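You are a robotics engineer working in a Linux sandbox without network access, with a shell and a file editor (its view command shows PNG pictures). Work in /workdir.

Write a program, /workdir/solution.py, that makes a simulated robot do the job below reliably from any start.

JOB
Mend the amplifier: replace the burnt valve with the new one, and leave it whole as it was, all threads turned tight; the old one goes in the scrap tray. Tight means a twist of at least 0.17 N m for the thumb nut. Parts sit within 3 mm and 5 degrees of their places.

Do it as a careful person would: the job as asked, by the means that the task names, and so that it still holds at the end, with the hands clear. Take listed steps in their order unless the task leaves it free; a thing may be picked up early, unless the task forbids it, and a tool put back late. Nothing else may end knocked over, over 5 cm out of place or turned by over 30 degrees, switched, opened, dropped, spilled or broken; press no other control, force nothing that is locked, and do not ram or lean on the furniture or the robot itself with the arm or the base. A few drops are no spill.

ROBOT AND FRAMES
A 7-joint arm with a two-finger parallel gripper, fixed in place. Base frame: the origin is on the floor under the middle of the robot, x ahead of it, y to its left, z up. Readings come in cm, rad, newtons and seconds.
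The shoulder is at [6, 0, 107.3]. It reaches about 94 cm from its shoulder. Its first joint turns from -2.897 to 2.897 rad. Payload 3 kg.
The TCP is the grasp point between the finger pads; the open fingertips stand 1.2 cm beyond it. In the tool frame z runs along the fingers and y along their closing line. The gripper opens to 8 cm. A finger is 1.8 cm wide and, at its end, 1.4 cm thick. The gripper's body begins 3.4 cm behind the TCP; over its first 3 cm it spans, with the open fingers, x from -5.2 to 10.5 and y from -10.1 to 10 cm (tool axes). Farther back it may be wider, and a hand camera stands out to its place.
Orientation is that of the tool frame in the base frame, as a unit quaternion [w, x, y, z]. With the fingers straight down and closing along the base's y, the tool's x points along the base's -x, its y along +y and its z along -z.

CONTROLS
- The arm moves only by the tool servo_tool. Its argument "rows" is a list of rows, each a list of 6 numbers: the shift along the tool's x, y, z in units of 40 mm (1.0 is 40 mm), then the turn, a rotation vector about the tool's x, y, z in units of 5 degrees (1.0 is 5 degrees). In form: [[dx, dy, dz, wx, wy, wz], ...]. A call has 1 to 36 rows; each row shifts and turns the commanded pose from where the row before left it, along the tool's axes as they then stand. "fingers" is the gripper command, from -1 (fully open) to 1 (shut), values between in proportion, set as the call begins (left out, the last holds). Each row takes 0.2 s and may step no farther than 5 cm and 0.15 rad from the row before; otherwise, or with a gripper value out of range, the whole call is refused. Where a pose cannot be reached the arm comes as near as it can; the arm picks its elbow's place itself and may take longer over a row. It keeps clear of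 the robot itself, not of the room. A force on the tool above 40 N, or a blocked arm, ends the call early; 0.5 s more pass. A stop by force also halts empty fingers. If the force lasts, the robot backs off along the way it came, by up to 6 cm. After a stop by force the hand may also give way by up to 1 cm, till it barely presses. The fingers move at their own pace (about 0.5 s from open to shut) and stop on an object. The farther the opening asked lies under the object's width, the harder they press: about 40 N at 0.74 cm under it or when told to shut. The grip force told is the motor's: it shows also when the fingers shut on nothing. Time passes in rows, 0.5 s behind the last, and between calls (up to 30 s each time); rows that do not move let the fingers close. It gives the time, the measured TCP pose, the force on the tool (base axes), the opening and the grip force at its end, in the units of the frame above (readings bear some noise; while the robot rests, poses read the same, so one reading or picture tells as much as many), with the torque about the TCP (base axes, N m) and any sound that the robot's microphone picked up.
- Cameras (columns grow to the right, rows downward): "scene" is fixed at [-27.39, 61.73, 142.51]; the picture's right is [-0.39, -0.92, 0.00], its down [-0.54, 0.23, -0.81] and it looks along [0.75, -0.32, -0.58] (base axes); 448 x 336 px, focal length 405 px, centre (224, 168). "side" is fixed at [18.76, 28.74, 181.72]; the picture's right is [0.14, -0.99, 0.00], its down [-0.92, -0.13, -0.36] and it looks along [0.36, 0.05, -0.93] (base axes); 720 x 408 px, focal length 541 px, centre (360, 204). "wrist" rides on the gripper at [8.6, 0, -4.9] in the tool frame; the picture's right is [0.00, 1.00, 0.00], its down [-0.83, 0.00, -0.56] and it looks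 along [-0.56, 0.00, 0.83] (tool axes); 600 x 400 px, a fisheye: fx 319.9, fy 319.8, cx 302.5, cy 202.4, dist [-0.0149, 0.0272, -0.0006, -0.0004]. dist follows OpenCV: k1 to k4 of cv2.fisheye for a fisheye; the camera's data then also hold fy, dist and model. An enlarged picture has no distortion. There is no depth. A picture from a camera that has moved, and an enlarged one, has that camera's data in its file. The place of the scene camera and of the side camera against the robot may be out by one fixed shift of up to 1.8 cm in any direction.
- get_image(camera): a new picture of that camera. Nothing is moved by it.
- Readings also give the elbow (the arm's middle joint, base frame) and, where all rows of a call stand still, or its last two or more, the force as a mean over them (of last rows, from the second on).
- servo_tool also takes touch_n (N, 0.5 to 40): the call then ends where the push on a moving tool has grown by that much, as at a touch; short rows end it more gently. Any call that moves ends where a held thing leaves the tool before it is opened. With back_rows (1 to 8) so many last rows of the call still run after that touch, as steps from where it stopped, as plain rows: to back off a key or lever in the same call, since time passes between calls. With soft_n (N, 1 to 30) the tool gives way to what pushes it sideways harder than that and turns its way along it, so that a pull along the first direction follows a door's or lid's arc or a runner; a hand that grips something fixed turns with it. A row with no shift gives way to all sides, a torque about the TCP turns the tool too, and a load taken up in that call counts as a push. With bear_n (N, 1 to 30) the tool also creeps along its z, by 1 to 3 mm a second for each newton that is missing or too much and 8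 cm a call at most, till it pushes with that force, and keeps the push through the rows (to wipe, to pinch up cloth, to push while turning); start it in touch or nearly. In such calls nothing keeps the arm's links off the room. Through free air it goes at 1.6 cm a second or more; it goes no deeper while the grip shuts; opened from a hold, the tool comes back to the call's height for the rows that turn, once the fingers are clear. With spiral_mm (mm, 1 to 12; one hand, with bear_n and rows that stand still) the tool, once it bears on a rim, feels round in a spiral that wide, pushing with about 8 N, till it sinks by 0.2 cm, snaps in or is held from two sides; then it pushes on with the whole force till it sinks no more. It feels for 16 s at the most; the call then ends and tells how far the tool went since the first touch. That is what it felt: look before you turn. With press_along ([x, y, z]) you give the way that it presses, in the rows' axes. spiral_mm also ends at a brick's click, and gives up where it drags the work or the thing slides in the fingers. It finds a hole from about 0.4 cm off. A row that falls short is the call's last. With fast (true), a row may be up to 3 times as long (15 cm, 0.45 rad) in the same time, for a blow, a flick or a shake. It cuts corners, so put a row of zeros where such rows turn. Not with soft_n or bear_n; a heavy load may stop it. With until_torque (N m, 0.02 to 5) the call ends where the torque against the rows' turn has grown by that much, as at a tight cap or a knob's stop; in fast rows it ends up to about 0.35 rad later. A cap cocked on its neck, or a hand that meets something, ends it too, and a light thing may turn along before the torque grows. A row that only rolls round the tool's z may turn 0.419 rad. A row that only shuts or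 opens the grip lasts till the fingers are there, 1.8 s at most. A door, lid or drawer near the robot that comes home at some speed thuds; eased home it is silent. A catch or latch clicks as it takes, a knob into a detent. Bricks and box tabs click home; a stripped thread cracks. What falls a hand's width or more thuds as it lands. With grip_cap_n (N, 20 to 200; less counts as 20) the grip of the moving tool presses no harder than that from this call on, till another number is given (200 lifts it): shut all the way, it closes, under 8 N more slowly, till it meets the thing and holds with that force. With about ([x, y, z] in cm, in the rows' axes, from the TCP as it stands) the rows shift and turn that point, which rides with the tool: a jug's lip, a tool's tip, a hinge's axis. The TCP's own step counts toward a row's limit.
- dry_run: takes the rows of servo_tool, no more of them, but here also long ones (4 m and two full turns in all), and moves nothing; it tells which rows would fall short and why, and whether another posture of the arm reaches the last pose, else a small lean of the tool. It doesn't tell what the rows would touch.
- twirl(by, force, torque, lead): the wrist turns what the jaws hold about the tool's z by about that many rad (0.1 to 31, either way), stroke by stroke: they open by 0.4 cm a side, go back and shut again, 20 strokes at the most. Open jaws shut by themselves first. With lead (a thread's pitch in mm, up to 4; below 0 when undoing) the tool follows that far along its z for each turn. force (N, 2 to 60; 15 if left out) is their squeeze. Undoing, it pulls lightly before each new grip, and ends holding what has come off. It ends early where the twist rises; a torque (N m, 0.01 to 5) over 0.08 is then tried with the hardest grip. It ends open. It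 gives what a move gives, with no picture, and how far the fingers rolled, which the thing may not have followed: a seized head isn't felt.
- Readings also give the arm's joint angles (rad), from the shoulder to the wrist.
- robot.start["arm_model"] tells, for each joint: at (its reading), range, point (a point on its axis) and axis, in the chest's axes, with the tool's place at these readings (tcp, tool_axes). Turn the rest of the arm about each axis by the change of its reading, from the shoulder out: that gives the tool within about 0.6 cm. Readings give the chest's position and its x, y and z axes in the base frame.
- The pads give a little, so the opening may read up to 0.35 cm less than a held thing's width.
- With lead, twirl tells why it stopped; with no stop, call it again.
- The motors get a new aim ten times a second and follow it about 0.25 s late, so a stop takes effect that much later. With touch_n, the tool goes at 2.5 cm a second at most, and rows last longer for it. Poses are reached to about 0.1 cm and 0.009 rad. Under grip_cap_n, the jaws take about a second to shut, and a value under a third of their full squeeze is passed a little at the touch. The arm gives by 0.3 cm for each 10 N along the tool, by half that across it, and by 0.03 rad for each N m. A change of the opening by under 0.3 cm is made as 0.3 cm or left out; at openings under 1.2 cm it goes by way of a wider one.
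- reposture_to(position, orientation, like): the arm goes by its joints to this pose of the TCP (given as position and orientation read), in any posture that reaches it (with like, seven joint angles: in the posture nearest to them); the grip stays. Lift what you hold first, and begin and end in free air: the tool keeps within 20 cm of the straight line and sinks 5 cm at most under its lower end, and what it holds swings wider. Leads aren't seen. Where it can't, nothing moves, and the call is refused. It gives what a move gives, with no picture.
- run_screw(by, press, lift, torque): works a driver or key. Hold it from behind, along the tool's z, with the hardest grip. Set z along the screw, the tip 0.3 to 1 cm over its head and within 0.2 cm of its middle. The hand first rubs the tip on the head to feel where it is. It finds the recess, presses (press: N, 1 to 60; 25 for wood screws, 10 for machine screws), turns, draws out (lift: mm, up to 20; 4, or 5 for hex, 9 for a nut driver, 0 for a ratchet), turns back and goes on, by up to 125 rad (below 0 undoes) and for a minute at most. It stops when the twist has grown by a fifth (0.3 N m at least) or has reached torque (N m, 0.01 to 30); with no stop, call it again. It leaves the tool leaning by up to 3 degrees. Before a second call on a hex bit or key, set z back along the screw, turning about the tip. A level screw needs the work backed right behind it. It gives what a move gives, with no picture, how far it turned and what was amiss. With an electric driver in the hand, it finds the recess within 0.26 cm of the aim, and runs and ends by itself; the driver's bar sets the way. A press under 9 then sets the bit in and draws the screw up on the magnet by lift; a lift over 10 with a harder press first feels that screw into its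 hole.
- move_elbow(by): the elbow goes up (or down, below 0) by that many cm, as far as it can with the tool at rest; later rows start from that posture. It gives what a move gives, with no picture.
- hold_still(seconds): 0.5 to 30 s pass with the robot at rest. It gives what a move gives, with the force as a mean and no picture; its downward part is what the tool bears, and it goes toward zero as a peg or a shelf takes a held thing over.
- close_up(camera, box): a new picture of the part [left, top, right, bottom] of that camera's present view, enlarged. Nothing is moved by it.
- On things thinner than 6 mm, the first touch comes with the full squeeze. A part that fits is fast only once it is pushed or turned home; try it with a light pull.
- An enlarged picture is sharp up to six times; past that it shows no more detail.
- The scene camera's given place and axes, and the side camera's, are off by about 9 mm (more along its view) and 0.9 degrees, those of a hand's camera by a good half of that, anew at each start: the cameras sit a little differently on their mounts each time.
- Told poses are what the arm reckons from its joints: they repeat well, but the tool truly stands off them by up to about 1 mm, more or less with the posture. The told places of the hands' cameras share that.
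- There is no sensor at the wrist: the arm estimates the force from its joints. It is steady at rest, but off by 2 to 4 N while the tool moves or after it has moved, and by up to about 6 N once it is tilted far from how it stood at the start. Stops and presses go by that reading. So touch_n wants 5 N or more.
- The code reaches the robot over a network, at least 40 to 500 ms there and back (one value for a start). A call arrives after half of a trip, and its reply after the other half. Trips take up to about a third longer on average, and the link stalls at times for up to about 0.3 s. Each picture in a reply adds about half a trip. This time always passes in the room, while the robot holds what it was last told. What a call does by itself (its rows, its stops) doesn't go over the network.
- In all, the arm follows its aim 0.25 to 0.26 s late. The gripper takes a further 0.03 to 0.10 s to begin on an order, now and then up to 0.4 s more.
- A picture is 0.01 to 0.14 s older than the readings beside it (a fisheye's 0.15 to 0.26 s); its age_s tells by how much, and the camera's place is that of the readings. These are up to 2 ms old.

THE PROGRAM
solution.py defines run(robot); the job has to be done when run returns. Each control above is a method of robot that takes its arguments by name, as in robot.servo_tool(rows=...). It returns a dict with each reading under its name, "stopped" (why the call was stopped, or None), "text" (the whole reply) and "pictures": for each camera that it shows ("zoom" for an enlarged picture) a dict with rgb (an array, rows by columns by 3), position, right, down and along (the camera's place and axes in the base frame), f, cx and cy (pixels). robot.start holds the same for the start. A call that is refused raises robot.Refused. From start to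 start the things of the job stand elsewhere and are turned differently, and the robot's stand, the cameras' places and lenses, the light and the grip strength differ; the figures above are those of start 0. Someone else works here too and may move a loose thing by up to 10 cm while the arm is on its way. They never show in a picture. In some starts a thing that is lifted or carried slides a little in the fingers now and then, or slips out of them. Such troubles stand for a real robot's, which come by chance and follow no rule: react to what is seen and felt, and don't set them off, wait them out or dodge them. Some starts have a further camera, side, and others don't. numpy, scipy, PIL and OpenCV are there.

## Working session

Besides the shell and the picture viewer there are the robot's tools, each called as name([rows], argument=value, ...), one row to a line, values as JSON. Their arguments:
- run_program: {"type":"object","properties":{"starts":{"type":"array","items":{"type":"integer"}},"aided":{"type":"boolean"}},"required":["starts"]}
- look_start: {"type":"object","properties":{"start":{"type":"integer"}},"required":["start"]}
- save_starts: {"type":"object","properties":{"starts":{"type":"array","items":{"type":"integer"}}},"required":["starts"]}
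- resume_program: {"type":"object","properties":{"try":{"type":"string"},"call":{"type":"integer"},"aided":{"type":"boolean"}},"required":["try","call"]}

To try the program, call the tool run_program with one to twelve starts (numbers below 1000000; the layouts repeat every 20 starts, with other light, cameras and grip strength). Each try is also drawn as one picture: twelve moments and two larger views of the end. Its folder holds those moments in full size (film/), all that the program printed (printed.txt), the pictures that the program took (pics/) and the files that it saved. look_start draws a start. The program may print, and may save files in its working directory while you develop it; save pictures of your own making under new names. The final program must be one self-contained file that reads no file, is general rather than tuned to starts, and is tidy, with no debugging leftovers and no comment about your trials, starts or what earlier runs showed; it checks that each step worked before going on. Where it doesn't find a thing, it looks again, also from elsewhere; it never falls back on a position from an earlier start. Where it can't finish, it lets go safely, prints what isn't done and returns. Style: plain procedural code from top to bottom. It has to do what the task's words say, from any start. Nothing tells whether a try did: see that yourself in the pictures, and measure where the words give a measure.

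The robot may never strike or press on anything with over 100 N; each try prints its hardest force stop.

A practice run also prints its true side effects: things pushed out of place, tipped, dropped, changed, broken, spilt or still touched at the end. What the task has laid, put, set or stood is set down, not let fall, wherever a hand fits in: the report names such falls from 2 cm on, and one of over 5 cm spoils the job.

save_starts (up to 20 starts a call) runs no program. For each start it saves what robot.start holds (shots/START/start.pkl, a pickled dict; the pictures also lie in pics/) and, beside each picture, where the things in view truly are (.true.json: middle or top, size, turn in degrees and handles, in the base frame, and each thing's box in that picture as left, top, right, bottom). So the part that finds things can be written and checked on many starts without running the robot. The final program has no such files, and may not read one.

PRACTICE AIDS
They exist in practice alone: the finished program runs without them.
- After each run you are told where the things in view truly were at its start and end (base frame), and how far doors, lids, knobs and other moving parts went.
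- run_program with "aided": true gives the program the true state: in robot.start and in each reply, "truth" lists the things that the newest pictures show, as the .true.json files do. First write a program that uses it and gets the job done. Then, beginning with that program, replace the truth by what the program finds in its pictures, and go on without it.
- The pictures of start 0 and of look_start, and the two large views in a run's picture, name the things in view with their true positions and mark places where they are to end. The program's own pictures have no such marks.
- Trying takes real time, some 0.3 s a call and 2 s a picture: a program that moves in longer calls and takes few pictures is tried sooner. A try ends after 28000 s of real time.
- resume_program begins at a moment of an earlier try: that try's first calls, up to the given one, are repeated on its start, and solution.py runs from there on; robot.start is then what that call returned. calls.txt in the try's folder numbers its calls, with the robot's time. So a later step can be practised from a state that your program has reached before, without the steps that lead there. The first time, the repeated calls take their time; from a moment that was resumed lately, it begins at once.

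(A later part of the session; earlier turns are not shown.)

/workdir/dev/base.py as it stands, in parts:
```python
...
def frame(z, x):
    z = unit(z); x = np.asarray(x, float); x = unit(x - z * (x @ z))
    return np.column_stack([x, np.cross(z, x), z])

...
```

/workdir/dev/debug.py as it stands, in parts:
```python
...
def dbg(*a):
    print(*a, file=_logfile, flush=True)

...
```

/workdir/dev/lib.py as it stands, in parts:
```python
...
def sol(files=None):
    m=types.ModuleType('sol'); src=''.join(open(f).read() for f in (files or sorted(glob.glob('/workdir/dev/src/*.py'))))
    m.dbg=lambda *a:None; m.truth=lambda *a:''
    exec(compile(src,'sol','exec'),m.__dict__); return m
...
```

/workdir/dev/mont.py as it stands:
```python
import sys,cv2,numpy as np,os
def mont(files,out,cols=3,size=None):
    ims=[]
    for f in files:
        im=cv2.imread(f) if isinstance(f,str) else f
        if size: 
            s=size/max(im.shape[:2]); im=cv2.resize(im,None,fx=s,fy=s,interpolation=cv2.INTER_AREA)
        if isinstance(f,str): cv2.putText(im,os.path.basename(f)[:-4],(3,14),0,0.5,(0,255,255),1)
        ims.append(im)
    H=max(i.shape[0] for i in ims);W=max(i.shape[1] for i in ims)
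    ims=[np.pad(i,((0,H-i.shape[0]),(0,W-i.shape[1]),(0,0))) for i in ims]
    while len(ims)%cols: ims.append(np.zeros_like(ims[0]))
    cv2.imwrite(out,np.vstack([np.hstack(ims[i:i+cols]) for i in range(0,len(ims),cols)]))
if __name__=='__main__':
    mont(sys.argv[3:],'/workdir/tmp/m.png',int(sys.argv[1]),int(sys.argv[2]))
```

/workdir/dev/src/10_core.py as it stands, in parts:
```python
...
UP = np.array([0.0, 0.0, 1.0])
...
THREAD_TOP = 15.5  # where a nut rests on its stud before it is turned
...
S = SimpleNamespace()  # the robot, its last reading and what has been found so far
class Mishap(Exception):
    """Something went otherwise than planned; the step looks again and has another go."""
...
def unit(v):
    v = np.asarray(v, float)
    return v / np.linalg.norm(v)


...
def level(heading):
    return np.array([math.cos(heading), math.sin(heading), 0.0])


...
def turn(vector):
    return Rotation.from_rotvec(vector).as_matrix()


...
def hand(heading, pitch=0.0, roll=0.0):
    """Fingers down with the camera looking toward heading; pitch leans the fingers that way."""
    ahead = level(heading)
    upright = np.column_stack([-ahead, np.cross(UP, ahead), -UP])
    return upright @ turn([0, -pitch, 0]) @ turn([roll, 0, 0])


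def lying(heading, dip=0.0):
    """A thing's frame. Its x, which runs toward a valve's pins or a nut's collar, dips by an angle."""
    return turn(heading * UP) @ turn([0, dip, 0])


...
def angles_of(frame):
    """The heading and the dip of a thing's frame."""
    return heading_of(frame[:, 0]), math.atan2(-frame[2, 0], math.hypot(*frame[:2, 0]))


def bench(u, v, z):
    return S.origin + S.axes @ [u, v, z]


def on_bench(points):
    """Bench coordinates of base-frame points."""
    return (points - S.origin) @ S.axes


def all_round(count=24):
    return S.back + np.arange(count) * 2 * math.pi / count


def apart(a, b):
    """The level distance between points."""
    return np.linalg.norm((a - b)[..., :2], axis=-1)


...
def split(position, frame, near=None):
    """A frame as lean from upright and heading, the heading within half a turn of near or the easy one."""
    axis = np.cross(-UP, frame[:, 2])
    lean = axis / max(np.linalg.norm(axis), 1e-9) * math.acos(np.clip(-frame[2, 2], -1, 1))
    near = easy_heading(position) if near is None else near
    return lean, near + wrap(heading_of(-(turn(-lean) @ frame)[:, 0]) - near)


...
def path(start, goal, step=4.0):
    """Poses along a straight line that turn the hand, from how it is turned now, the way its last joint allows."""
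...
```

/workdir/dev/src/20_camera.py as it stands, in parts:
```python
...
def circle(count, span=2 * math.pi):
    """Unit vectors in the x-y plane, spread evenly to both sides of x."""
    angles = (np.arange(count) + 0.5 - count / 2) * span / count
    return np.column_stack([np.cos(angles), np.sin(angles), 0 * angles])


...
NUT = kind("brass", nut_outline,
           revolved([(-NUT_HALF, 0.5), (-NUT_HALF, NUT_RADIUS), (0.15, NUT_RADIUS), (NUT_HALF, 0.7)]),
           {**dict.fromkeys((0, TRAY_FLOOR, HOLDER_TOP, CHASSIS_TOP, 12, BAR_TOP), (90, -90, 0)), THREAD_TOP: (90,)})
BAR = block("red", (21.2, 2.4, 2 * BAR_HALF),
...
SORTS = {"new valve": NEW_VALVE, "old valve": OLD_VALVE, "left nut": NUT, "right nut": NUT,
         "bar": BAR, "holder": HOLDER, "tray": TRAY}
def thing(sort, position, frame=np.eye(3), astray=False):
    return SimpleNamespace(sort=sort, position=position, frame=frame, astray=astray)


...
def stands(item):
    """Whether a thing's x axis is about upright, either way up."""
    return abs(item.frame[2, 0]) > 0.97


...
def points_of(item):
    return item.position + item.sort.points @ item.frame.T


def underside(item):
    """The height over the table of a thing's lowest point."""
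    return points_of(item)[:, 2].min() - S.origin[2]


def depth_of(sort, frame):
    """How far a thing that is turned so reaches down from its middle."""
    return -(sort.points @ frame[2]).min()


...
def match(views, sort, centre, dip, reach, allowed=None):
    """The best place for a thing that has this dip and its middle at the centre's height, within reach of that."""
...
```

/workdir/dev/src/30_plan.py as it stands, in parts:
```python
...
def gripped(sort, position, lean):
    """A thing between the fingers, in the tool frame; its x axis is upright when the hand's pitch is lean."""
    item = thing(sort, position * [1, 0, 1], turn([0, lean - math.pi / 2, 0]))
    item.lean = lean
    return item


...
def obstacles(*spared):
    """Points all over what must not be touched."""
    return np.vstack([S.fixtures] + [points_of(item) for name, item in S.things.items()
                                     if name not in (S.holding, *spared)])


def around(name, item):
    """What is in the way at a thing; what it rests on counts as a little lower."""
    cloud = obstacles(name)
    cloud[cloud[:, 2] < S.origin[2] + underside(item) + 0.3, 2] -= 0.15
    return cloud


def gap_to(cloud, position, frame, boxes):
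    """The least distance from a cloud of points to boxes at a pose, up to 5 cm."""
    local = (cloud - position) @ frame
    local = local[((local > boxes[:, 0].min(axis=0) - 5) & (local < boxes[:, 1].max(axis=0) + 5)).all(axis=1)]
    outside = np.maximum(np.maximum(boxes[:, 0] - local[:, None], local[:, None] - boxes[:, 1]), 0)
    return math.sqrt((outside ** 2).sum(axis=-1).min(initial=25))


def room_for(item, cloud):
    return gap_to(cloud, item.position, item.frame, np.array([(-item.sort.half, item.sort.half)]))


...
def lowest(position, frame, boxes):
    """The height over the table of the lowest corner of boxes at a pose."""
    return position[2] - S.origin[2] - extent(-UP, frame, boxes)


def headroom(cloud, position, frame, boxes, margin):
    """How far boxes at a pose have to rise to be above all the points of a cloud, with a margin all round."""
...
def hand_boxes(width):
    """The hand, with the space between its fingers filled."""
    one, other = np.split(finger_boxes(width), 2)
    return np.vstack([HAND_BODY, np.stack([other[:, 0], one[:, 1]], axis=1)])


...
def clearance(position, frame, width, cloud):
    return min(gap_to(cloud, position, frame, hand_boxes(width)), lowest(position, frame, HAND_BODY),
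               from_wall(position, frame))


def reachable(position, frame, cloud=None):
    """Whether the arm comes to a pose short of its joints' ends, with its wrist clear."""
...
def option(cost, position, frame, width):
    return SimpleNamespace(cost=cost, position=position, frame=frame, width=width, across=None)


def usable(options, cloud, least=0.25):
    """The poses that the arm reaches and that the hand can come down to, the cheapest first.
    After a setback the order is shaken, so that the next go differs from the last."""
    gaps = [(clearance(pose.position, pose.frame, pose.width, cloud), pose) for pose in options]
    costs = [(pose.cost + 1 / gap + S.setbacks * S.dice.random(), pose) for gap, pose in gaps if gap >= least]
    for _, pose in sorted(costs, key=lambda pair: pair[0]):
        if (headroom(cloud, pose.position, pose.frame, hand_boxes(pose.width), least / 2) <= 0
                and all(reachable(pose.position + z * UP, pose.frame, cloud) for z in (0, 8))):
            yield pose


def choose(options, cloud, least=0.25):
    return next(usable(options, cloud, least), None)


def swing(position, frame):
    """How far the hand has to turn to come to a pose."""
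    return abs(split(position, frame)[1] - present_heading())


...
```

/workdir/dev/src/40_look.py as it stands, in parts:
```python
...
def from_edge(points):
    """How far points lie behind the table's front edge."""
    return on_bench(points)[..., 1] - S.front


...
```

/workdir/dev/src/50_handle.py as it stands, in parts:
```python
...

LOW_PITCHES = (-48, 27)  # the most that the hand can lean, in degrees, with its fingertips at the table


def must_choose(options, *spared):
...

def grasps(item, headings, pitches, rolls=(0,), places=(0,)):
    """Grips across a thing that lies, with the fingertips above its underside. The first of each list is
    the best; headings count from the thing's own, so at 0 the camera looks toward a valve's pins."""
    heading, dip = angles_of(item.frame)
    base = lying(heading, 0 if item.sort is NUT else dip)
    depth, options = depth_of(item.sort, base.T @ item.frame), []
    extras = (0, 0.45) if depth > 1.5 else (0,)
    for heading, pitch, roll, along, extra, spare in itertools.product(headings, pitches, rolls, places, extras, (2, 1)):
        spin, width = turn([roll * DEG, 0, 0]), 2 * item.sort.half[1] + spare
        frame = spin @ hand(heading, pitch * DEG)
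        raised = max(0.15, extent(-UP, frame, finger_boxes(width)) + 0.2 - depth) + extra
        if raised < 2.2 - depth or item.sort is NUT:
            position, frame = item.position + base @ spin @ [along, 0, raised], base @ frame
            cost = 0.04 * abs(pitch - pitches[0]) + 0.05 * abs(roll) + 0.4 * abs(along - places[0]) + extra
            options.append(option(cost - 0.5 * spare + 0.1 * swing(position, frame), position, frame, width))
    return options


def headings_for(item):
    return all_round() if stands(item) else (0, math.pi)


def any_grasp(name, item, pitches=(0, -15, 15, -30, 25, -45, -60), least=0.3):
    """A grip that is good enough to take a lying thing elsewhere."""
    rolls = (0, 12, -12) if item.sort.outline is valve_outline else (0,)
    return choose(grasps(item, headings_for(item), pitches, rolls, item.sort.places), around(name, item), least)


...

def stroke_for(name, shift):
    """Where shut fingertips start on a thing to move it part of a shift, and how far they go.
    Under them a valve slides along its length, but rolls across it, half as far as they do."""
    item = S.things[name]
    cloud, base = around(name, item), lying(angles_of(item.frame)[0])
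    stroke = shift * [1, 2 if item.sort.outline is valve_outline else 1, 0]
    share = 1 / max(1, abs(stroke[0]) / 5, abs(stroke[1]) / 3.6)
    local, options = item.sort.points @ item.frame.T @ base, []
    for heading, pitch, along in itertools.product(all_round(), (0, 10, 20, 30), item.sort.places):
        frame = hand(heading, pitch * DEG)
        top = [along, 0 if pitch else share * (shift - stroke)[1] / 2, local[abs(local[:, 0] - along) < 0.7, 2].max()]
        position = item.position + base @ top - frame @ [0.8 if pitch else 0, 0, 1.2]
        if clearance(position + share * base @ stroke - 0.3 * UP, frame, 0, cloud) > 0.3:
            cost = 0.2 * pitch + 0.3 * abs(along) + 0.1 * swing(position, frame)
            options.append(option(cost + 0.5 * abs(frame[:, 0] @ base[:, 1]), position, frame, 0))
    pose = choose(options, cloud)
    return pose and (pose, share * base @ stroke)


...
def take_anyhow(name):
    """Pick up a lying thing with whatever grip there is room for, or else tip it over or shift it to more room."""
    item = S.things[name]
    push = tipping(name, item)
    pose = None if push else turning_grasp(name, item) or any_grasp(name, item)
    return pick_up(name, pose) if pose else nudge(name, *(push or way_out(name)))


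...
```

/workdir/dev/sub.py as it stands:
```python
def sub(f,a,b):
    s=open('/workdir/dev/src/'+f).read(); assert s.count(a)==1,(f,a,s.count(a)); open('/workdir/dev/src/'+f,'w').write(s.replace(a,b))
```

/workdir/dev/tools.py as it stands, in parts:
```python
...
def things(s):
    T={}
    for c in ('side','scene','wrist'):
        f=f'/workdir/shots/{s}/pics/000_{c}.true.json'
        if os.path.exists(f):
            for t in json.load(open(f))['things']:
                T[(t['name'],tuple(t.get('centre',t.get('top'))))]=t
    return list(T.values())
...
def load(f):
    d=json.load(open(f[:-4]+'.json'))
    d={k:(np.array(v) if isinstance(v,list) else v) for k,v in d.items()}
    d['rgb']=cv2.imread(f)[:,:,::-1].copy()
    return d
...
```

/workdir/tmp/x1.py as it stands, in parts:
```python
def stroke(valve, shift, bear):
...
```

```bash
cd /workdir && nproc && cat > tmp/mc.py <<'P'
import sys,os; os.environ['OMP_NUM_THREADS']='1'; os.environ['OPENBLAS_NUM_THREADS']='1'; sys.path.insert(0,'/workdir/dev')
from lib import *
import time, multiprocessing as mp
m=sol()
class U(pickle.Unpickler):
    def persistent_load(self,k): return getattr(m,k)
def scene(run,index):
    st=U(open(f'{run}/state_{index:02d}.pkl','rb')).load(); vars(m.S).update(st['S']); m.S.setbacks=0; m.S.holding=None
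RUNS=[r for r in sorted(glob.glob('runs/038_start*')+glob.glob('runs/035_start*')) if os.path.exists(r+'/state_13.pkl')]
def case(seed):
    rng=np.random.default_rng(seed); run=RUNS[rng.integers(len(RUNS))]
    name,index=[('left nut',6),('right nut',7),('left nut',13),('bar',8),('bar',12),('new valve',11),('old valve',10),('new valve',4)][seed%8]
    scene(run,index); S=m.S; S.fitted.discard(name); sort=m.SORTS[name]
    if name=='old valve' : pass
    cloud=m.obstacles(name); H=m.on_bench(S.things['holder'].position)
    for _ in range(3000):
        r=rng.random(); side=-1 if name in('left nut','new valve') else 1 if name in ('right nut','old valve') else rng.choice([-1,1])
        if r<0.45: u,v=side*rng.uniform(-3,15),rng.uniform(-11,-4.5); floor=0
        elif r<0.62: u,v=side*rng.uniform(15,21),rng.uniform(-7,5); floor=0
        elif r<0.8: u,v=H[0]+rng.uniform(-8,8),H[1]+rng.uniform(-8,8); floor=0
        else: u,v=side*rng.uniform(0,14.5),rng.uniform(-4,1.5); floor=5.5
        form=sort; dip=0; heading=S.back+math.pi/2+(rng.normal(0,0.2) if sort is m.BAR else rng.uniform(0,6.3))
        if sort is m.NUT: dip=rng.choice([90,90,-90,0])*m.DEG
        if sort is m.BAR and rng.random()<0.2: form=m.BAR_ON_EDGE
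        fr=m.lying(heading,dip); it=m.thing(form,m.bench(u,v,floor+m.depth_of(form,fr)),fr)
        walls=cloud[cloud[:,2]>S.origin[2]+floor+0.05]
        U_,V_,_=m.on_bench(m.points_of(it)).T
        if floor==0 and ((abs(U_)<15)&(V_>-4.2)&(V_<12.5)).any(): continue
        if m.cKDTree(walls).query(m.points_of(it))[0].min()<0.42 or m.from_edge(m.points_of(it)).min()<0.5: continue
        if any(m.room_for(o,m.points_of(it))<0.01 for n,o in S.things.items() if n!=name): continue
        break
    else: return None
    S.things[name]=it
    return run,index,name,(round(u,1),round(v,1),floor,round((heading-S.back)/m.DEG+90)%360,round(dip/m.DEG),'edge' if form is m.BAR_ON_EDGE else '')
def trial(seed):
    c=case(seed)
    if c is None: return None
    name=c[2]; S=m.S; t=time.process_time(); acts=''
    class Done(Exception): pass
    def pick_up(n,pose):
        nonlocal acts
        if n==name: acts+='G'; raise Done
        acts+='o'; del S.things[n]
    def nudge(n,pose,stroke):
        nonlocal acts
        it=S.things[n]; base=m.lying(m.angles_of(it.frame)[0])
        if it.sort is m.BAR_ON_EDGE and np.linalg.norm(stroke)<1.81 and abs(stroke@base[:,1])>1.79: acts+='T'; S.things[n]=m.thing(m.BAR,it.position+0.1*stroke-0.7*m.UP,it.frame); return
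        acts+='n'; s=stroke@base
        if it.sort.outline is m.valve_outline: s[1]/=2
        if it.sort is m.NUT and not m.stands(it): s[1]/=2
        it.position=it.position+base@s
    m.pick_up,m.nudge=pick_up,nudge; m.locate=lambda n:S.things[n]; m.park=lambda *a:None
    fails=0
    for k in range(9):
        try: m.take_anyhow(name)
        except Done: return seed,c,acts,True,time.process_time()-t
        except m.Mishap:
            acts+='x'; fails+=1
            if fails>1: break
            S.things[name].position=S.things[name].position+np.random.default_rng(k).normal(0,0.05,3)*[1,1,0]; S.setbacks=2
    return seed,c,acts,False,time.process_time()-t
if __name__=='__main__':
    seeds=range(int(sys.argv[1])) if sys.argv[1].isdigit() else [int(x) for x in sys.argv[1].split(',') if x]
    with mp.Pool(os.cpu_count()) as p: R=[r for r in p.map(trial,seeds,1) if r]
    from collections import Counter
    for key in ('nut','bar','valve'):
        r=[x for x in R if x[1][2].endswith(key)]
        if r: print(key,len(r),'fail',sum(not x[3] for x in r),Counter(x[2] for x in r if x[3]).most_common(7),'cpu max %.0f'%max(x[4] for x in r))
    bad=[x for x in R if not x[3]]
    for key in ('nut','bar','valve'):
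        print(key,' | '.join('%d:%s %s'%(x[0],' '.join(map(str,x[1][3])),x[2]) for x in sorted(bad,key=lambda x:x[1][3][2]) if x[1][2].endswith(key))[:1800])
    open('tmp/bad.txt','w').write(','.join(str(x[0]) for x in bad)+',')
P
time python3 tmp/mc.py 400
```

```text
2
Still running in the background as job /tmp/bash_jobs.1000/41101edb1530 (pid 8890).
```

```bash
cat /tmp/bash_jobs.1000/41101edb1530/stdout /tmp/bash_jobs.1000/41101edb1530/stderr
```

```text
2
nut 150 fail 29 [('G', 92), ('nG', 20), ('nnG', 5), ('nnnnG', 2), ('nnnnnG', 1), ('nnnG', 1)] cpu max 70
bar 100 fail 3 [('G', 34), ('nG', 33), ('nnG', 16), ('TG', 6), ('TnG', 5), ('TnnG', 2), ('nTG', 1)] cpu max 9
valve 150 fail 2 [('G', 91), ('nG', 48), ('nnG', 9)] cpu max 22
nut 9:7.9 -5.9 0 78 0  xx | 48:-18.1 1.3 0 56 90  xx | 49:17.4 0.5 0 57 90  xx | 56:-14.7 -6.3 0 16 -90  xx | 57:17.1 2.6 0 166 -90  xx | 80:2.3 -7.1 0 31 -90  xx | 120:-18.3 -2.5 0 174 90  xx | 128:-17.6 -2.2 0 209 -90  xx | 137:4.7 -6.9 0 349 0  xx | 168:-11.7 -5.8 0 37 90  xx | 185:17.2 -2.4 0 296 90  xx | 280:-20.6 0.4 0 123 0  xx | 282:-10.0 -6.4 0 222 -90  xx | 329:-18.1 2.9 0 270 -90  xx | 344:-14.5 -8.6 0 155 -90  xx | 368:-18.6 -0.7 0 16 90  xx | 112:-11.6 -3.9 5.5 208 90  xx | 113:7.2 -3.1 5.5 196 -90  xx | 153:3.4 -3.6 5.5 123 90  xx | 170:-12.5 1.3 5.5 247 0  xx | 216:-8.1 -3.2 5.5 335 0  xx | 242:-6.1 -3.3 5.5 74 90  xx | 258:-11.0 -3.4 5.5 19 90  xx | 313:10.4 -2.4 5.5 13 -90  xx | 321:7.0 -0.0 5.5 21 -90  xx | 330:-12.0 -2.5 5.5 128 0  xx | 338:-7.0 -0.7 5.5 132 0  xx | 360:-13.0 -0.5 5.5 344 0  xx | 361:6.3 -2.5 5.5 332 0  xx
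bar 11:0.6 -8.8 0 165 0  xx | 83:-8.3 -9.0 0 168 0  xx | 204:0.0 -7.8 0 170 0  xx
valve 7:-11.2 -2.8 5.5 288 0  xx | 183:-12.9 -3.8 5.5 317 0  xx

real	12m42.714s
user	23m55.488s
sys	0m4.905s
```

```bash
cd /workdir && cat > tmp/slips.py <<'P'
import glob,re,numpy as np,sys
tot=0
for run in sorted(glob.glob(sys.argv[1])):
    g=None; sab=False; lifts=0; out=[]
    for line in open(run+'/log.txt'):
        mm=re.match(r'   #(\d+) (\d+)s (.*?) -> \[([^]]*)\]',line)
        if 'SABOTAGE' in line: sab=True
        if mm:
            p=np.array([float(x) for x in mm.group(4).split(',')]); t=int(mm.group(2))
            if '[fingers<grip' in line and not re.search('feel_studs|tighten',line): g=(p,t); way=0; last=p; sab=False; calls=0
            elif g is not None: way+=np.linalg.norm(p-last); last=p; calls+=1
            who=line[line.rindex('[')+1:-2]; row=re.search(r"'rows': (\d+).*stopped in row (\d+)",line)
        mm=re.match(r'!!! mishap the (.*) slipped',line)
        if mm and not sab: out.append('%s dt%d d%s %s'%(mm.group(1),t-g[1],(p-g[0]).round().astype(int).tolist(),'<'.join(who.split('<')[1:])))
    if out: print(run[5:].replace('_start','s'),' | '.join(out))
P
python3 tmp/slips.py 'runs/03[1-8]_start*'
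```

```text
031s13 new valve dt6 d[-9, -10, 4] park<stand_new_valve
031s17 bar dt8 d[36, -4, 4] park<take_bar_off | bar dt4 d[0, 0, 11] lower_onto<put_bar_on
031s3 left nut dt5 d[17, -3, 12] lower_onto<put_nut_on | left nut dt4 d[0, 0, 9] lower_onto<put_nut_on
033s13 left nut dt1 d[0, 0, 2] rise<take_nut_off
033s2 old valve dt8 d[2, 0, 8] travel<scrap_old_valve | bar dt5 d[-24, 9, 13] travel<lower_onto | bar dt2 d[0, 0, 3] travel<park
034s1 new valve dt2 d[0, 0, 3] rise<pick_up | new valve dt5 d[7, 1, 6] travel<plug_new_valve
034s19 new valve dt1 d[0, 0, 3] rise<pick_up
034s3 right nut dt1 d[0, 0, 2] rise<unscrew
035s11 bar dt6 d[18, 9, 17] travel<lower_onto | bar dt6 d[-11, 1, 4] travel<park
035s26 left nut dt3 d[9, -4, 4] travel<lower_onto
035s29 bar dt6 d[-9, -2, 11] travel<park
038s11 new valve dt3 d[0, 0, 3] travel<park | bar dt2 d[0, 0, 4] take_bar_off
038s19 bar dt2 d[0, 0, 4] take_bar_off | left nut dt3 d[-12, -5, 3] travel<park | left nut dt4 d[14, -5, 10] travel<lower_onto
038s25 right nut dt6 d[1, -1, 4] travel<park
038s26 left nut dt5 d[-15, 0, 5] travel<park
038s47 new valve dt3 d[0, 0, 3] travel<park
038s58 bar dt6 d[-1, -8, 3] travel<park
```

```bash
cd /workdir && cp tmp/bad.txt tmp/bad0.txt && cat > tmp/mc2.py <<'P'
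import sys; sys.path.insert(0,'/workdir/tmp')
from mc import *
import itertools
DEG=m.DEG; UP=m.UP
def explore(seed):
    c=case(seed); name=c[2]; S=m.S; it=S.things[name]; cloud=m.around(name,it); cloud=cloud[m.apart(cloud,it.position)<28]
    near=cloud[np.linalg.norm(cloud-it.position,axis=1)<7]
    def ok(pos,fr,w,least=0.3):
        b=m.hand_boxes(w)
        if m.lowest(pos,fr,m.HAND_BODY)<least or m.gap_to(near,pos,fr,b[-2:])<least or m.gap_to(cloud[::7],pos,fr,b)<least or m.clearance(pos,fr,w,cloud)<least: return 0
        if not m.reachable(pos,fr,cloud): return 0
        return 2 if m.headroom(cloud,pos,fr,b,least/2)<=0 else 1
    G={}
    if it.sort is m.NUT:
      for pitch in (0,-15,15,-30,25,35,45,-45,-60):
        for h in m.headings_for(it):
            for pose in m.grasps(it,[h],[pitch])[1:2]:
                ahead=m.unit(np.cross(pose.frame[:,1],UP)); ahead*=np.sign(ahead@m.level(m.angles_of(it.frame)[0]+h))
                for off in (0,-0.45,0.45,-0.8,0.8):
                    r=ok(pose.position+off*ahead,pose.frame,pose.width)
                    if r: G[(pitch,off)]=max(G.get((pitch,off),0),r); break
    N={}
    top=np.array([*it.position[:2],m.points_of(it)[:,2].max()])
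    for pitch,roll in itertools.product((0,15,-15,30,-30,45,-45),(0,20,-20)):
        for h in m.all_round(24):
            fr=m.hand(h,pitch*DEG,roll*DEG); tip=np.array([0.8*np.sign(pitch),-1.3*np.sign(fr[2,1]) if roll else 0,1.2])
            for off in ((0,0.5,-0.5) if pitch else (0,1.1,-1.1)):
                r=ok(top-fr@tip+off*m.level(h)-0.3*UP,fr,0)
                if r: N[(pitch,roll,off)]=max(N.get((pitch,roll,off),0),r); break
    f=lambda D,k:' '.join('/'.join(map(str,key))+('' if r==2 else '*') for key,r in sorted(D.items(),key=lambda kv:(-kv[1],abs(kv[0][-1])+abs(kv[0][-2])/30))[:k])
    return '%d %s G: %s  N: %s'%(seed,' '.join(map(str,c[3])),f(G,4),f(N,4))
if __name__=='__main__':
    seeds=[int(x) for x in open('tmp/bad0.txt').read().split(',') if x]
    with mp.Pool(2) as p: print('\n'.join(sorted(p.map(explore,seeds,1),key=lambda s:s.split()[3])))
P
time python3 tmp/mc2.py
```

```text
9 7.9 -5.9 0 78 0  G:   N: 15/0/-0.5 30/0/-0.5 -45/0/0.5 30/-20/-0.5
11 0.6 -8.8 0 165 0  G:   N: 15/0/0 0/-20/0 15/-20/0 -30/20/0
48 -18.1 1.3 0 56 90  G:   N: 0/0/0 -15/0/0 15/20/0 0/0/1.1
49 17.4 0.5 0 57 90  G:   N: 15/20/0
56 -14.7 -6.3 0 16 -90  G: -15/0.45 15/-0.45 15/-0.8 -15/0.8*  N: 0/0/-1.1 15/20/-0.5 -15/-20/0.5 0/-20/-1.1
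57 17.1 2.6 0 166 -90  G:   N: 
80 2.3 -7.1 0 31 -90  G: 15/-0.45 25/-0.45 25/-0.8  N: 30/0/-0.5 0/0/-1.1
83 -8.3 -9.0 0 168 0  G:   N: 0/0/0 15/0/0 -45/0/0 15/0/-0.5
120 -18.3 -2.5 0 174 90  G:   N: 15/0/0 0/20/0 15/-20/-0.5
128 -17.6 -2.2 0 209 -90  G:   N: 
137 4.7 -6.9 0 349 0  G:   N: 30/0/-0.5 -45/0/0.5 30/20/0 -45/-20/0
168 -11.7 -5.8 0 37 90  G: 15/-0.8  N: 15/0/-0.5
185 17.2 -2.4 0 296 90  G:   N: 15/20/0 0/0/-1.1 15/20/-0.5 -30/0/0.5*
204 0.0 -7.8 0 170 0  G:   N: 15/0/0 15/0/-0.5 -45/0/0.5 15/-20/0
280 -20.6 0.4 0 123 0  G:   N: 0/0/0 15/0/0.5 0/20/0 0/-20/0
282 -10.0 -6.4 0 222 -90  G: 15/-0.8 25/-0.45* 25/-0.8*  N: 30/0/-0.5
329 -18.1 2.9 0 270 -90  G: 15/-0.8 -15/0*  N: 0/0/0 15/0/0 15/20/0 -15/0/0*
344 -14.5 -8.6 0 155 -90  G:   N: 0/20/0 -45/20/0 -30/20/0.5 -45/20/0.5
368 -18.6 -0.7 0 16 90  G:   N: 0/0/0 15/20/-0.5 -15/0/-0.5*
7 -11.2 -2.8 5.5 288 0  G:   N: 45/0/0 -45/0/0 -15/0/0.5 -30/20/0
112 -11.6 -3.9 5.5 208 90  G: 35/0 25/-0.45 35/-0.45 -45/0*  N: -15/0/0 -45/0/0 30/0/-0.5 -15/-20/0
113 7.2 -3.1 5.5 196 -90  G: 45/-0.45 35/-0.8 45/-0.8 45/0*  N: 45/0/0 -45/0/0 45/0/-0.5 45/20/0
153 3.4 -3.6 5.5 123 90  G: 35/0 45/0* 35/-0.45* 25/-0.8*  N: 45/0/0 45/-20/0 30/-20/-0.5 45/20/-0.5
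170 -12.5 1.3 5.5 247 0  G:   N: -45/0/0 45/0/-0.5 -30/20/0 -45/20/0
183 -12.9 -3.8 5.5 317 0  G:   N: 0/0/0 -15/0/0 30/0/0 -30/0/0
216 -8.1 -3.2 5.5 335 0  G:   N: -30/0/0 45/0/0 -45/0/0 -30/20/0
242 -6.1 -3.3 5.5 74 90  G: 35/-0.45 35/-0.8 45/-0.8  N: 45/0/0 45/-20/0 45/20/-0.5 -45/20/-0.5
258 -11.0 -3.4 5.5 19 90  G: 45/0 35/-0.45 35/-0.8 -45/0.8  N: 45/0/0 -45/0/0 -45/0/0.5 -15/-20/0
313 10.4 -2.4 5.5 13 -90  G: 45/0* 45/-0.45* -60/0* 45/-0.8*  N: 45/20/-0.5 45/-20/-0.5 -45/20/0.5 -45/-20/0.5
321 7.0 -0.0 5.5 21 -90  G:   N: 
330 -12.0 -2.5 5.5 128 0  G:   N: 45/0/0 -45/0/0 -15/0/0.5 -45/0/0.5
338 -7.0 -0.7 5.5 132 0  G:   N: 
360 -13.0 -0.5 5.5 344 0  G:   N: -30/0/0 45/0/0 -45/0/0 -15/20/0
361 6.3 -2.5 5.5 332 0  G:   N: -45/20/0 45/0/0* -45/0/0* 45/0/-0.5*
real	0m25.279s
user	0m44.695s
sys	0m0.736s
```

```bash
cd /workdir && cat > tmp/mc3.py <<'P'
import sys; sys.path.insert(0,'/workdir/tmp')
from mc import *
UP=m.UP
def why(seed):
    c=case(seed); name=c[2]; S=m.S
    item, cloud = S.things[name], m.obstacles(name)
    floor, base = S.origin[2] + m.underside(item), m.lying(m.angles_of(item.frame)[0])
    walls, ground = cloud[cloud[:, 2] > floor + 0.4], m.cKDTree(cloud[abs(cloud[:, 2] - floor) < 0.5, :2])
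    room = min(m.room_for(item, walls) - 0.15, 0.4); out=[]
    for way in m.circle(16) @ m.turn(math.pi / 16 * UP):
        first=None
        for length in range(1, 15):
            moved = m.thing(item.sort, item.position + length * base @ way, item.frame)
            falls = m.underside(item) > 1.5 and ground.query(moved.position[:2])[0] > 0.5
            if falls or m.room_for(moved, walls) < room or m.from_edge(m.points_of(moved)).min() < 1.0: break
            if m.any_grasp(name, moved, (0,) if m.underside(item) < 1.5 else (0, -30, -60), 0.34): first=length; break
        d=(base@way)@S.axes
        if length>1: out.append('%d:%s'%(round(math.degrees(math.atan2(d[1],d[0]))), 'b%d'%length if first is None else 'g%d%s'%(first,'S' if m.stroke_for(name,first*way) else '')))
    others=' '.join('%s%s'%(n[:3],m.on_bench(o.position)[:2].round().astype(int)) for n,o in S.things.items() if n not in S.fitted and n!=name and n not in ('tray','left valve','right valve'))
    return '%d %s %s\n      %s'%(seed,' '.join(map(str,c[3])),others,' '.join(out))
if __name__=='__main__':
    with mp.Pool(2) as p: print('\n'.join(p.map(why,[48,120,280,329,368,49,11,83,204,7,183],1)))
P
time python3 tmp/mc3.py
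```

```text
48 -18.1 1.3 0 56 90  hol[-25  -4] new[-25  -4]
      -124:b4 -102:g9 -79:b6 -57:b2 -34:b2 11:b2 33:b2 56:b2 78:b6 101:b12 123:b14 146:g4 168:g3 -169:b4 -147:b3
120 -18.3 -2.5 0 174 90  hol[-25  -4] new[-25  -4]
      -6:b2 16:b2 39:b2 61:b4 84:b14 106:b14 129:g5 151:b3 174:b2 -164:b3 -141:b3 -119:b4 -96:g5 -74:g7 -51:b3 -29:b2
280 -20.6 0.4 0 123 0  hol[-25  -4] new[-25  -4]
      -57:b14 -35:b5 -12:b5 10:b4 33:b5 55:b7 78:b13 100:b13 123:g9 145:g6 168:g9
329 -18.1 2.9 0 270 -90  lef[-40  -9] hol[-25  -4] new[-25  -4]
      90:b10 113:b11 135:b14 158:g4 -180:g3 -157:b6 -135:b4 -112:b7 -90:g10 -67:b4 -45:b2 -22:b2 0:b2 23:b2 45:b2 68:b4
368 -18.6 -0.7 0 16 90  hol[-25  -4] new[-25  -4]
      -164:b2 -141:b2 -119:b3 -96:g7 -74:g8 -51:b3 -29:b2 -6:b2 16:b2 39:b3 61:b4 84:b14 106:b14 129:g4 151:b3 174:b2
49 17.4 0.5 0 57 90  lef[-38   5] hol[-25  -4] new[-25  -4]
      -101:b3 -78:b6 -56:b2 -33:b2 -11:b2 12:b2 34:b2 57:b2 79:b6 102:b2
11 0.6 -8.8 0 165 0  lef[-30   0] rig[ 14 -12] hol[-11 -12] new[-11 -12]
      -15:b2 8:b2 165:b2 -60:b2 -37:b2
83 -8.3 -9.0 0 168 0  lef[-10 -13] rig[ 14 -12] hol[-25  -4] new[-25  -4]
      -12:b11 11:b6 33:b3 56:b2 78:b2 101:b2 123:b3 146:b4 168:b3 -169:b3 -147:b3 -124:b2 -102:b2 -79:b2 -57:b3 -34:b4
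204 0.0 -7.8 0 170 0  lef[-10 -13] rig[ 14 -12] hol[-25  -4] old[26 -1]
      -10:b3 12:b2 170:b2 -168:b11 -145:b6 -123:b5 -100:b5 -78:b5 -55:b4 -33:b3
7 -11.2 -2.8 5.5 288 0  hol[-25  -4]
      108:b4 131:b7 153:b5 176:b5 -162:b5 -139:b3 -117:b3 -94:b2 -72:b3
183 -12.9 -3.8 5.5 317 0  hol[-25  -4]
      137:b4 160:b3 -178:b3 -155:b3 -133:b2 -43:b2 -20:b3 2:b4 25:b4 47:b3 70:b4 92:b4 115:b6
real	0m30.885s
user	0m52.118s
sys	0m1.455s
```

```bash
cd /workdir && python3 - <<'P'
import sys; sys.path.insert(0,'dev')
from sub import sub
sub('10_core.py','import itertools\n','import heapq\nimport itertools\n')
sub('30_plan.py','''    gaps = [(clearance(pose.position, pose.frame, pose.width, cloud), pose) for pose in options]
    costs = [(pose.cost + 1 / gap + S.setbacks * S.dice.random(), pose) for gap, pose in gaps if gap >= least]
    for _, pose in sorted(costs, key=lambda pair: pair[0]):
        if (headroom(cloud, pose.position, pose.frame, hand_boxes(pose.width), least / 2) <= 0
                and all(reachable(pose.position + z * UP, pose.frame, cloud) for z in (0, 8))):
            yield pose
''','''    queue = sorted((pose.cost + S.setbacks * S.dice.random(), i, False, pose) for i, pose in enumerate(options))
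    sparse = cloud[::17].copy()
    while queue:
        cost, i, measured, pose = heapq.heappop(queue)
        if not measured:
            if clearance(pose.position, pose.frame, pose.width, sparse) >= least:
                gap = clearance(pose.position, pose.frame, pose.width, cloud)
                if gap >= least:
                    heapq.heappush(queue, (cost + 1 / gap, i, True, pose))
        elif (headroom(cloud, pose.position, pose.frame, hand_boxes(pose.width), least / 2) <= 0
              and all(reachable(pose.position + z * UP, pose.frame, cloud) for z in (0, 8))):
            yield pose
''')
sub('20_camera.py','''(90, -90, 0)), THREAD_TOP: (90,)})''','''(90, -90, 0)), THREAD_TOP: (90,)},
           (0, -0.45, 0.45, -0.8, 0.8))''')
sub('50_handle.py','''            position, frame = item.position + base @ spin @ [along, 0, raised], base @ frame
            cost = 0.04 * abs(pitch - pitches[0]) + 0.05 * abs(roll) + 0.4 * abs(along - places[0]) + extra
''','''            offset = along * level(heading if item.sort is NUT else 0) + raised * UP
            position, frame = item.position + base @ spin @ offset, base @ frame
            cost = 0.04 * abs(pitch - pitches[0]) + 0.05 * abs(roll) + off_centre(item, along - places[0]) + extra
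''')
sub('50_handle.py','''def grasps(item, headings,''','''def off_centre(item, along):
    """The cost of taking a thing away from its best place."""
    return abs(along) * (3.0 if item.sort is NUT else 0.4)


def grasps(item, headings,''')
sub('50_handle.py','''def any_grasp(name, item, pitches=(0, -15, 15, -30, 25, -45, -60), least=0.3):
    """A grip that is good enough to take a lying thing elsewhere."""
    rolls = (0, 12, -12) if item.sort.outline is valve_outline else (0,)
    return choose(grasps(item, headings_for(item), pitches, rolls, item.sort.places), around(name, item), least)
''','''def any_grasp(name, item, pitches=(0, -15, 15, -30, 25, 35, -45, 45, -60), least=0.3):
    """A grip that is good enough to take a lying thing elsewhere."""
    rolls = (0, 12, -12) if item.sort.outline is valve_outline else (0,)
    places = item.sort.places[:1 if item.sort is NUT and len(pitches) < 4 else None]
    return choose(grasps(item, headings_for(item), pitches, rolls, places), around(name, item), least)
''')
s=open('dev/src/50_handle.py').read()
a=s.index('def stroke_for'); b=s.index('def nudge')
s=s[:a]+'''def presses(name):
    """The poses in which shut fingertips can bear on top of a thing, the plainest first."""
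    item = S.things[name]
    base = lying(angles_of(item.frame)[0])
    local, options = item.sort.points @ item.frame.T @ base, []
    for heading, (pitch, roll), along in itertools.product(all_round(), PRESS_LEANS, item.sort.places):
        frame = hand(heading, pitch * DEG, roll * DEG)
        offset = along * ((0.6 if pitch else 1.25) * level(heading) if item.sort is NUT else base[:, 0])
        top = item.position + offset + local[abs(local[:, 0] - along) < 1.1, 2].max() * UP
        position = top - frame @ ([0.8, 1.3, 1.2] * np.sign(-frame[2].round(3)))
        cost = 0.1 * abs(pitch) + 0.2 * abs(roll) + off_centre(item, along) + 0.5 * abs(frame[:, 0] @ base[:, 1])
        options.append(option(cost + 0.1 * swing(position, frame), position, frame, 0))
    return usable(options, around(name, item))


def stroke_for(name, poses, shift, longest):
    """Where the fingertips start to move a thing part of a shift, and how far they go; None without room for that.
    Under them a valve slides along its length, but rolls across it, half as far as they do."""
    item = S.things[name]
    cloud, across = around(name, item), item.frame[:, 1]
    rolled = across * (shift @ across) * (item.sort.outline is valve_outline)
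    share = 1 / max(1, np.linalg.norm(shift + rolled) / longest, np.linalg.norm(rolled) / 1.8)
    stroke = share * (shift + rolled)
    for pose in poses:
        start = pose.position - share * rolled / 2 * (pose.frame[2, 2] < -0.999)
        if all(choose([option(0, point, pose.frame, 0)], cloud) for point in (start + stroke - 0.3 * UP, start)):
            return option(0, start, pose.frame, 0), stroke
    return None


def shifts_from(name):
    """The straight shifts that a thing has room for, the shortest first, and those that take it over an edge."""
    item, cloud = S.things[name], obstacles(name)
    floor, base = S.origin[2] + underside(item), lying(angles_of(item.frame)[0])
    walls, ground = cloud[cloud[:, 2] > floor + 0.4], cKDTree(cloud[abs(cloud[:, 2] - floor) < 0.5, :2])
    room, shifts, falls = min(room_for(item, walls) - 0.15, 0.4), [], []
    for way in [level(heading) for heading in all_round(16)] + [*base.T[:2], *-base.T[:2]] * (not stands(item)):
        for length in range(1, 15):
            moved = thing(item.sort, item.position + length * way, item.frame)
            if room_for(moved, walls) < room or from_edge(points_of(moved)).min() < 1.0:
                break
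            if underside(item) > 1.5 and ground.query(moved.position[:2])[0] > 0.5:
                falls.append(length * way)
                break
            shifts.append(length * way)
    return [sorted(found, key=lambda shift: np.linalg.norm(shift @ base * [1, 1.3, 0])) for found in (shifts, falls)]


def way_out(name):
    """The start and the stroke of a nudge toward the nearest place where a hemmed-in thing can be gripped.
    If no straight way leads there, it goes off what it lies on, or else any way that is open."""
    item, poses = S.things[name], list(itertools.islice(presses(name), 60))
    shifts, falls = shifts_from(name)
    pitches = (0,) if underside(item) < 1.5 else (0, -30, 35)
    goals = (shift for shift in shifts if any_grasp(name, thing(item.sort, item.position + shift, item.frame),
                                                    pitches, 0.34))
    first, again = itertools.tee(goals)
    chances = sorted(shifts, key=lambda shift: -np.linalg.norm(shift) * S.dice.uniform(0.3, 1))
    for tried, longest in ((first, 5), (again, 2), (falls, 5), (falls, 2), (chances, 5), (chances, 2)):
        for shift in tried if poses else ():
            found = stroke_for(name, poses, shift, longest)
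            if found:
                dbg("nudge", name, (shift @ S.axes).round(1), (found[1] @ S.axes).round(1), (found[0].frame[:, 2] @ S.axes).round(2), tried is falls, tried is chances)
                return found
    raise Mishap(f"the {name} cannot be got at")


'''+s[b:]
s=s.replace('''with its fingertips at the table
''','''with its fingertips at the table
PRESS_LEANS = [*itertools.product((0, 10, 20, 30, 45, -15, -30, -45), [0]), *itertools.product((0, 15, -45), (20, -20))]
''',1)
open('dev/src/50_handle.py','w').write(s)
P
time python3 tmp/mc.py $(cat tmp/bad0.txt)
```

```text
nut 29 fail 4 [('G', 11), ('nG', 10), ('nnG', 3), ('nnnnG', 1)] cpu max 36
bar 3 fail 1 [('nnnnnG', 1), ('nnG', 1)] cpu max 27
valve 2 fail 0 [('G', 1), ('nnnnnG', 1)] cpu max 18
nut 216:-8.1 -3.2 5.5 335 0  nnnnnnnnn | 321:7.0 -0.0 5.5 21 -90  xx | 330:-12.0 -2.5 5.5 128 0  nnnnnnnnn | 338:-7.0 -0.7 5.5 132 0  xx
bar 11:0.6 -8.8 0 165 0  nnnnnnnnn
valve 
real	2m2.532s
user	3m49.365s
sys	0m3.720s
```

```bash
cd /workdir && wc -l dev/src/* && cat dev/build.sh && cat dev/sabotage.py
```

```text
  285 dev/src/10_core.py
  310 dev/src/20_camera.py
  193 dev/src/30_plan.py
  291 dev/src/40_look.py
  310 dev/src/50_handle.py
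  168 dev/src/60_fasten.py
  204 dev/src/70_valves.py
   84 dev/src/80_job.py
 1845 total
#!/bin/bash
# usage: build.sh [dev [extra.py]] | final
cd /workdir
if [ "$1" = final ]; then
  cat dev/src/*.py | grep -v '^\s*dbg(' > solution.py
else
  cat dev/src/*.py $2 dev/debug.py > solution.py
fi
python3 -m py_compile solution.py


# ======== development only: drops held things on purpose
import zlib as _zlib
_SAB = SimpleNamespace(rng=None, left=None, count=0, per={})
_SAB_P, _SAB_MAX, _SAB_SALT = 0.4, 4, 0
_servo0, _grip0 = servo, grip
def grip(name):
    _grip0(name)
    if _SAB.rng is None:
        _SAB.rng = np.random.default_rng(_zlib.crc32(S.camera_error.tobytes()) + _SAB_SALT)
    _SAB.left = _SAB.rng.uniform(2.5, 30) if _SAB.rng.random() < _SAB_P and _SAB.count < _SAB_MAX and _SAB.per.get(name, 0) < 2 else None

def servo(rows, **options):
    if S.holding and _SAB.left is not None and not options:
        way = np.cumsum([4 * np.linalg.norm(r[:3]) for r in rows])
        if way[-1] > _SAB.left:
            k = int(np.argmax(way > _SAB.left)) + 1
            _SAB.left = None; _SAB.count += 1; _SAB.per[S.holding] = _SAB.per.get(S.holding, 0) + 1
            _servo0(rows[:k])
            dbg("!!! SABOTAGE", S.holding, on_bench(S.position).round(1))
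            print("sabotage", S.holding)
            S.robot.servo_tool(rows=[STILL], fingers=1 - (S.width + 0.7) / 4)
            return _servo0([STILL], fingers=1.0)
        _SAB.left -= way[-1]
    return _servo0(rows, **options)
```

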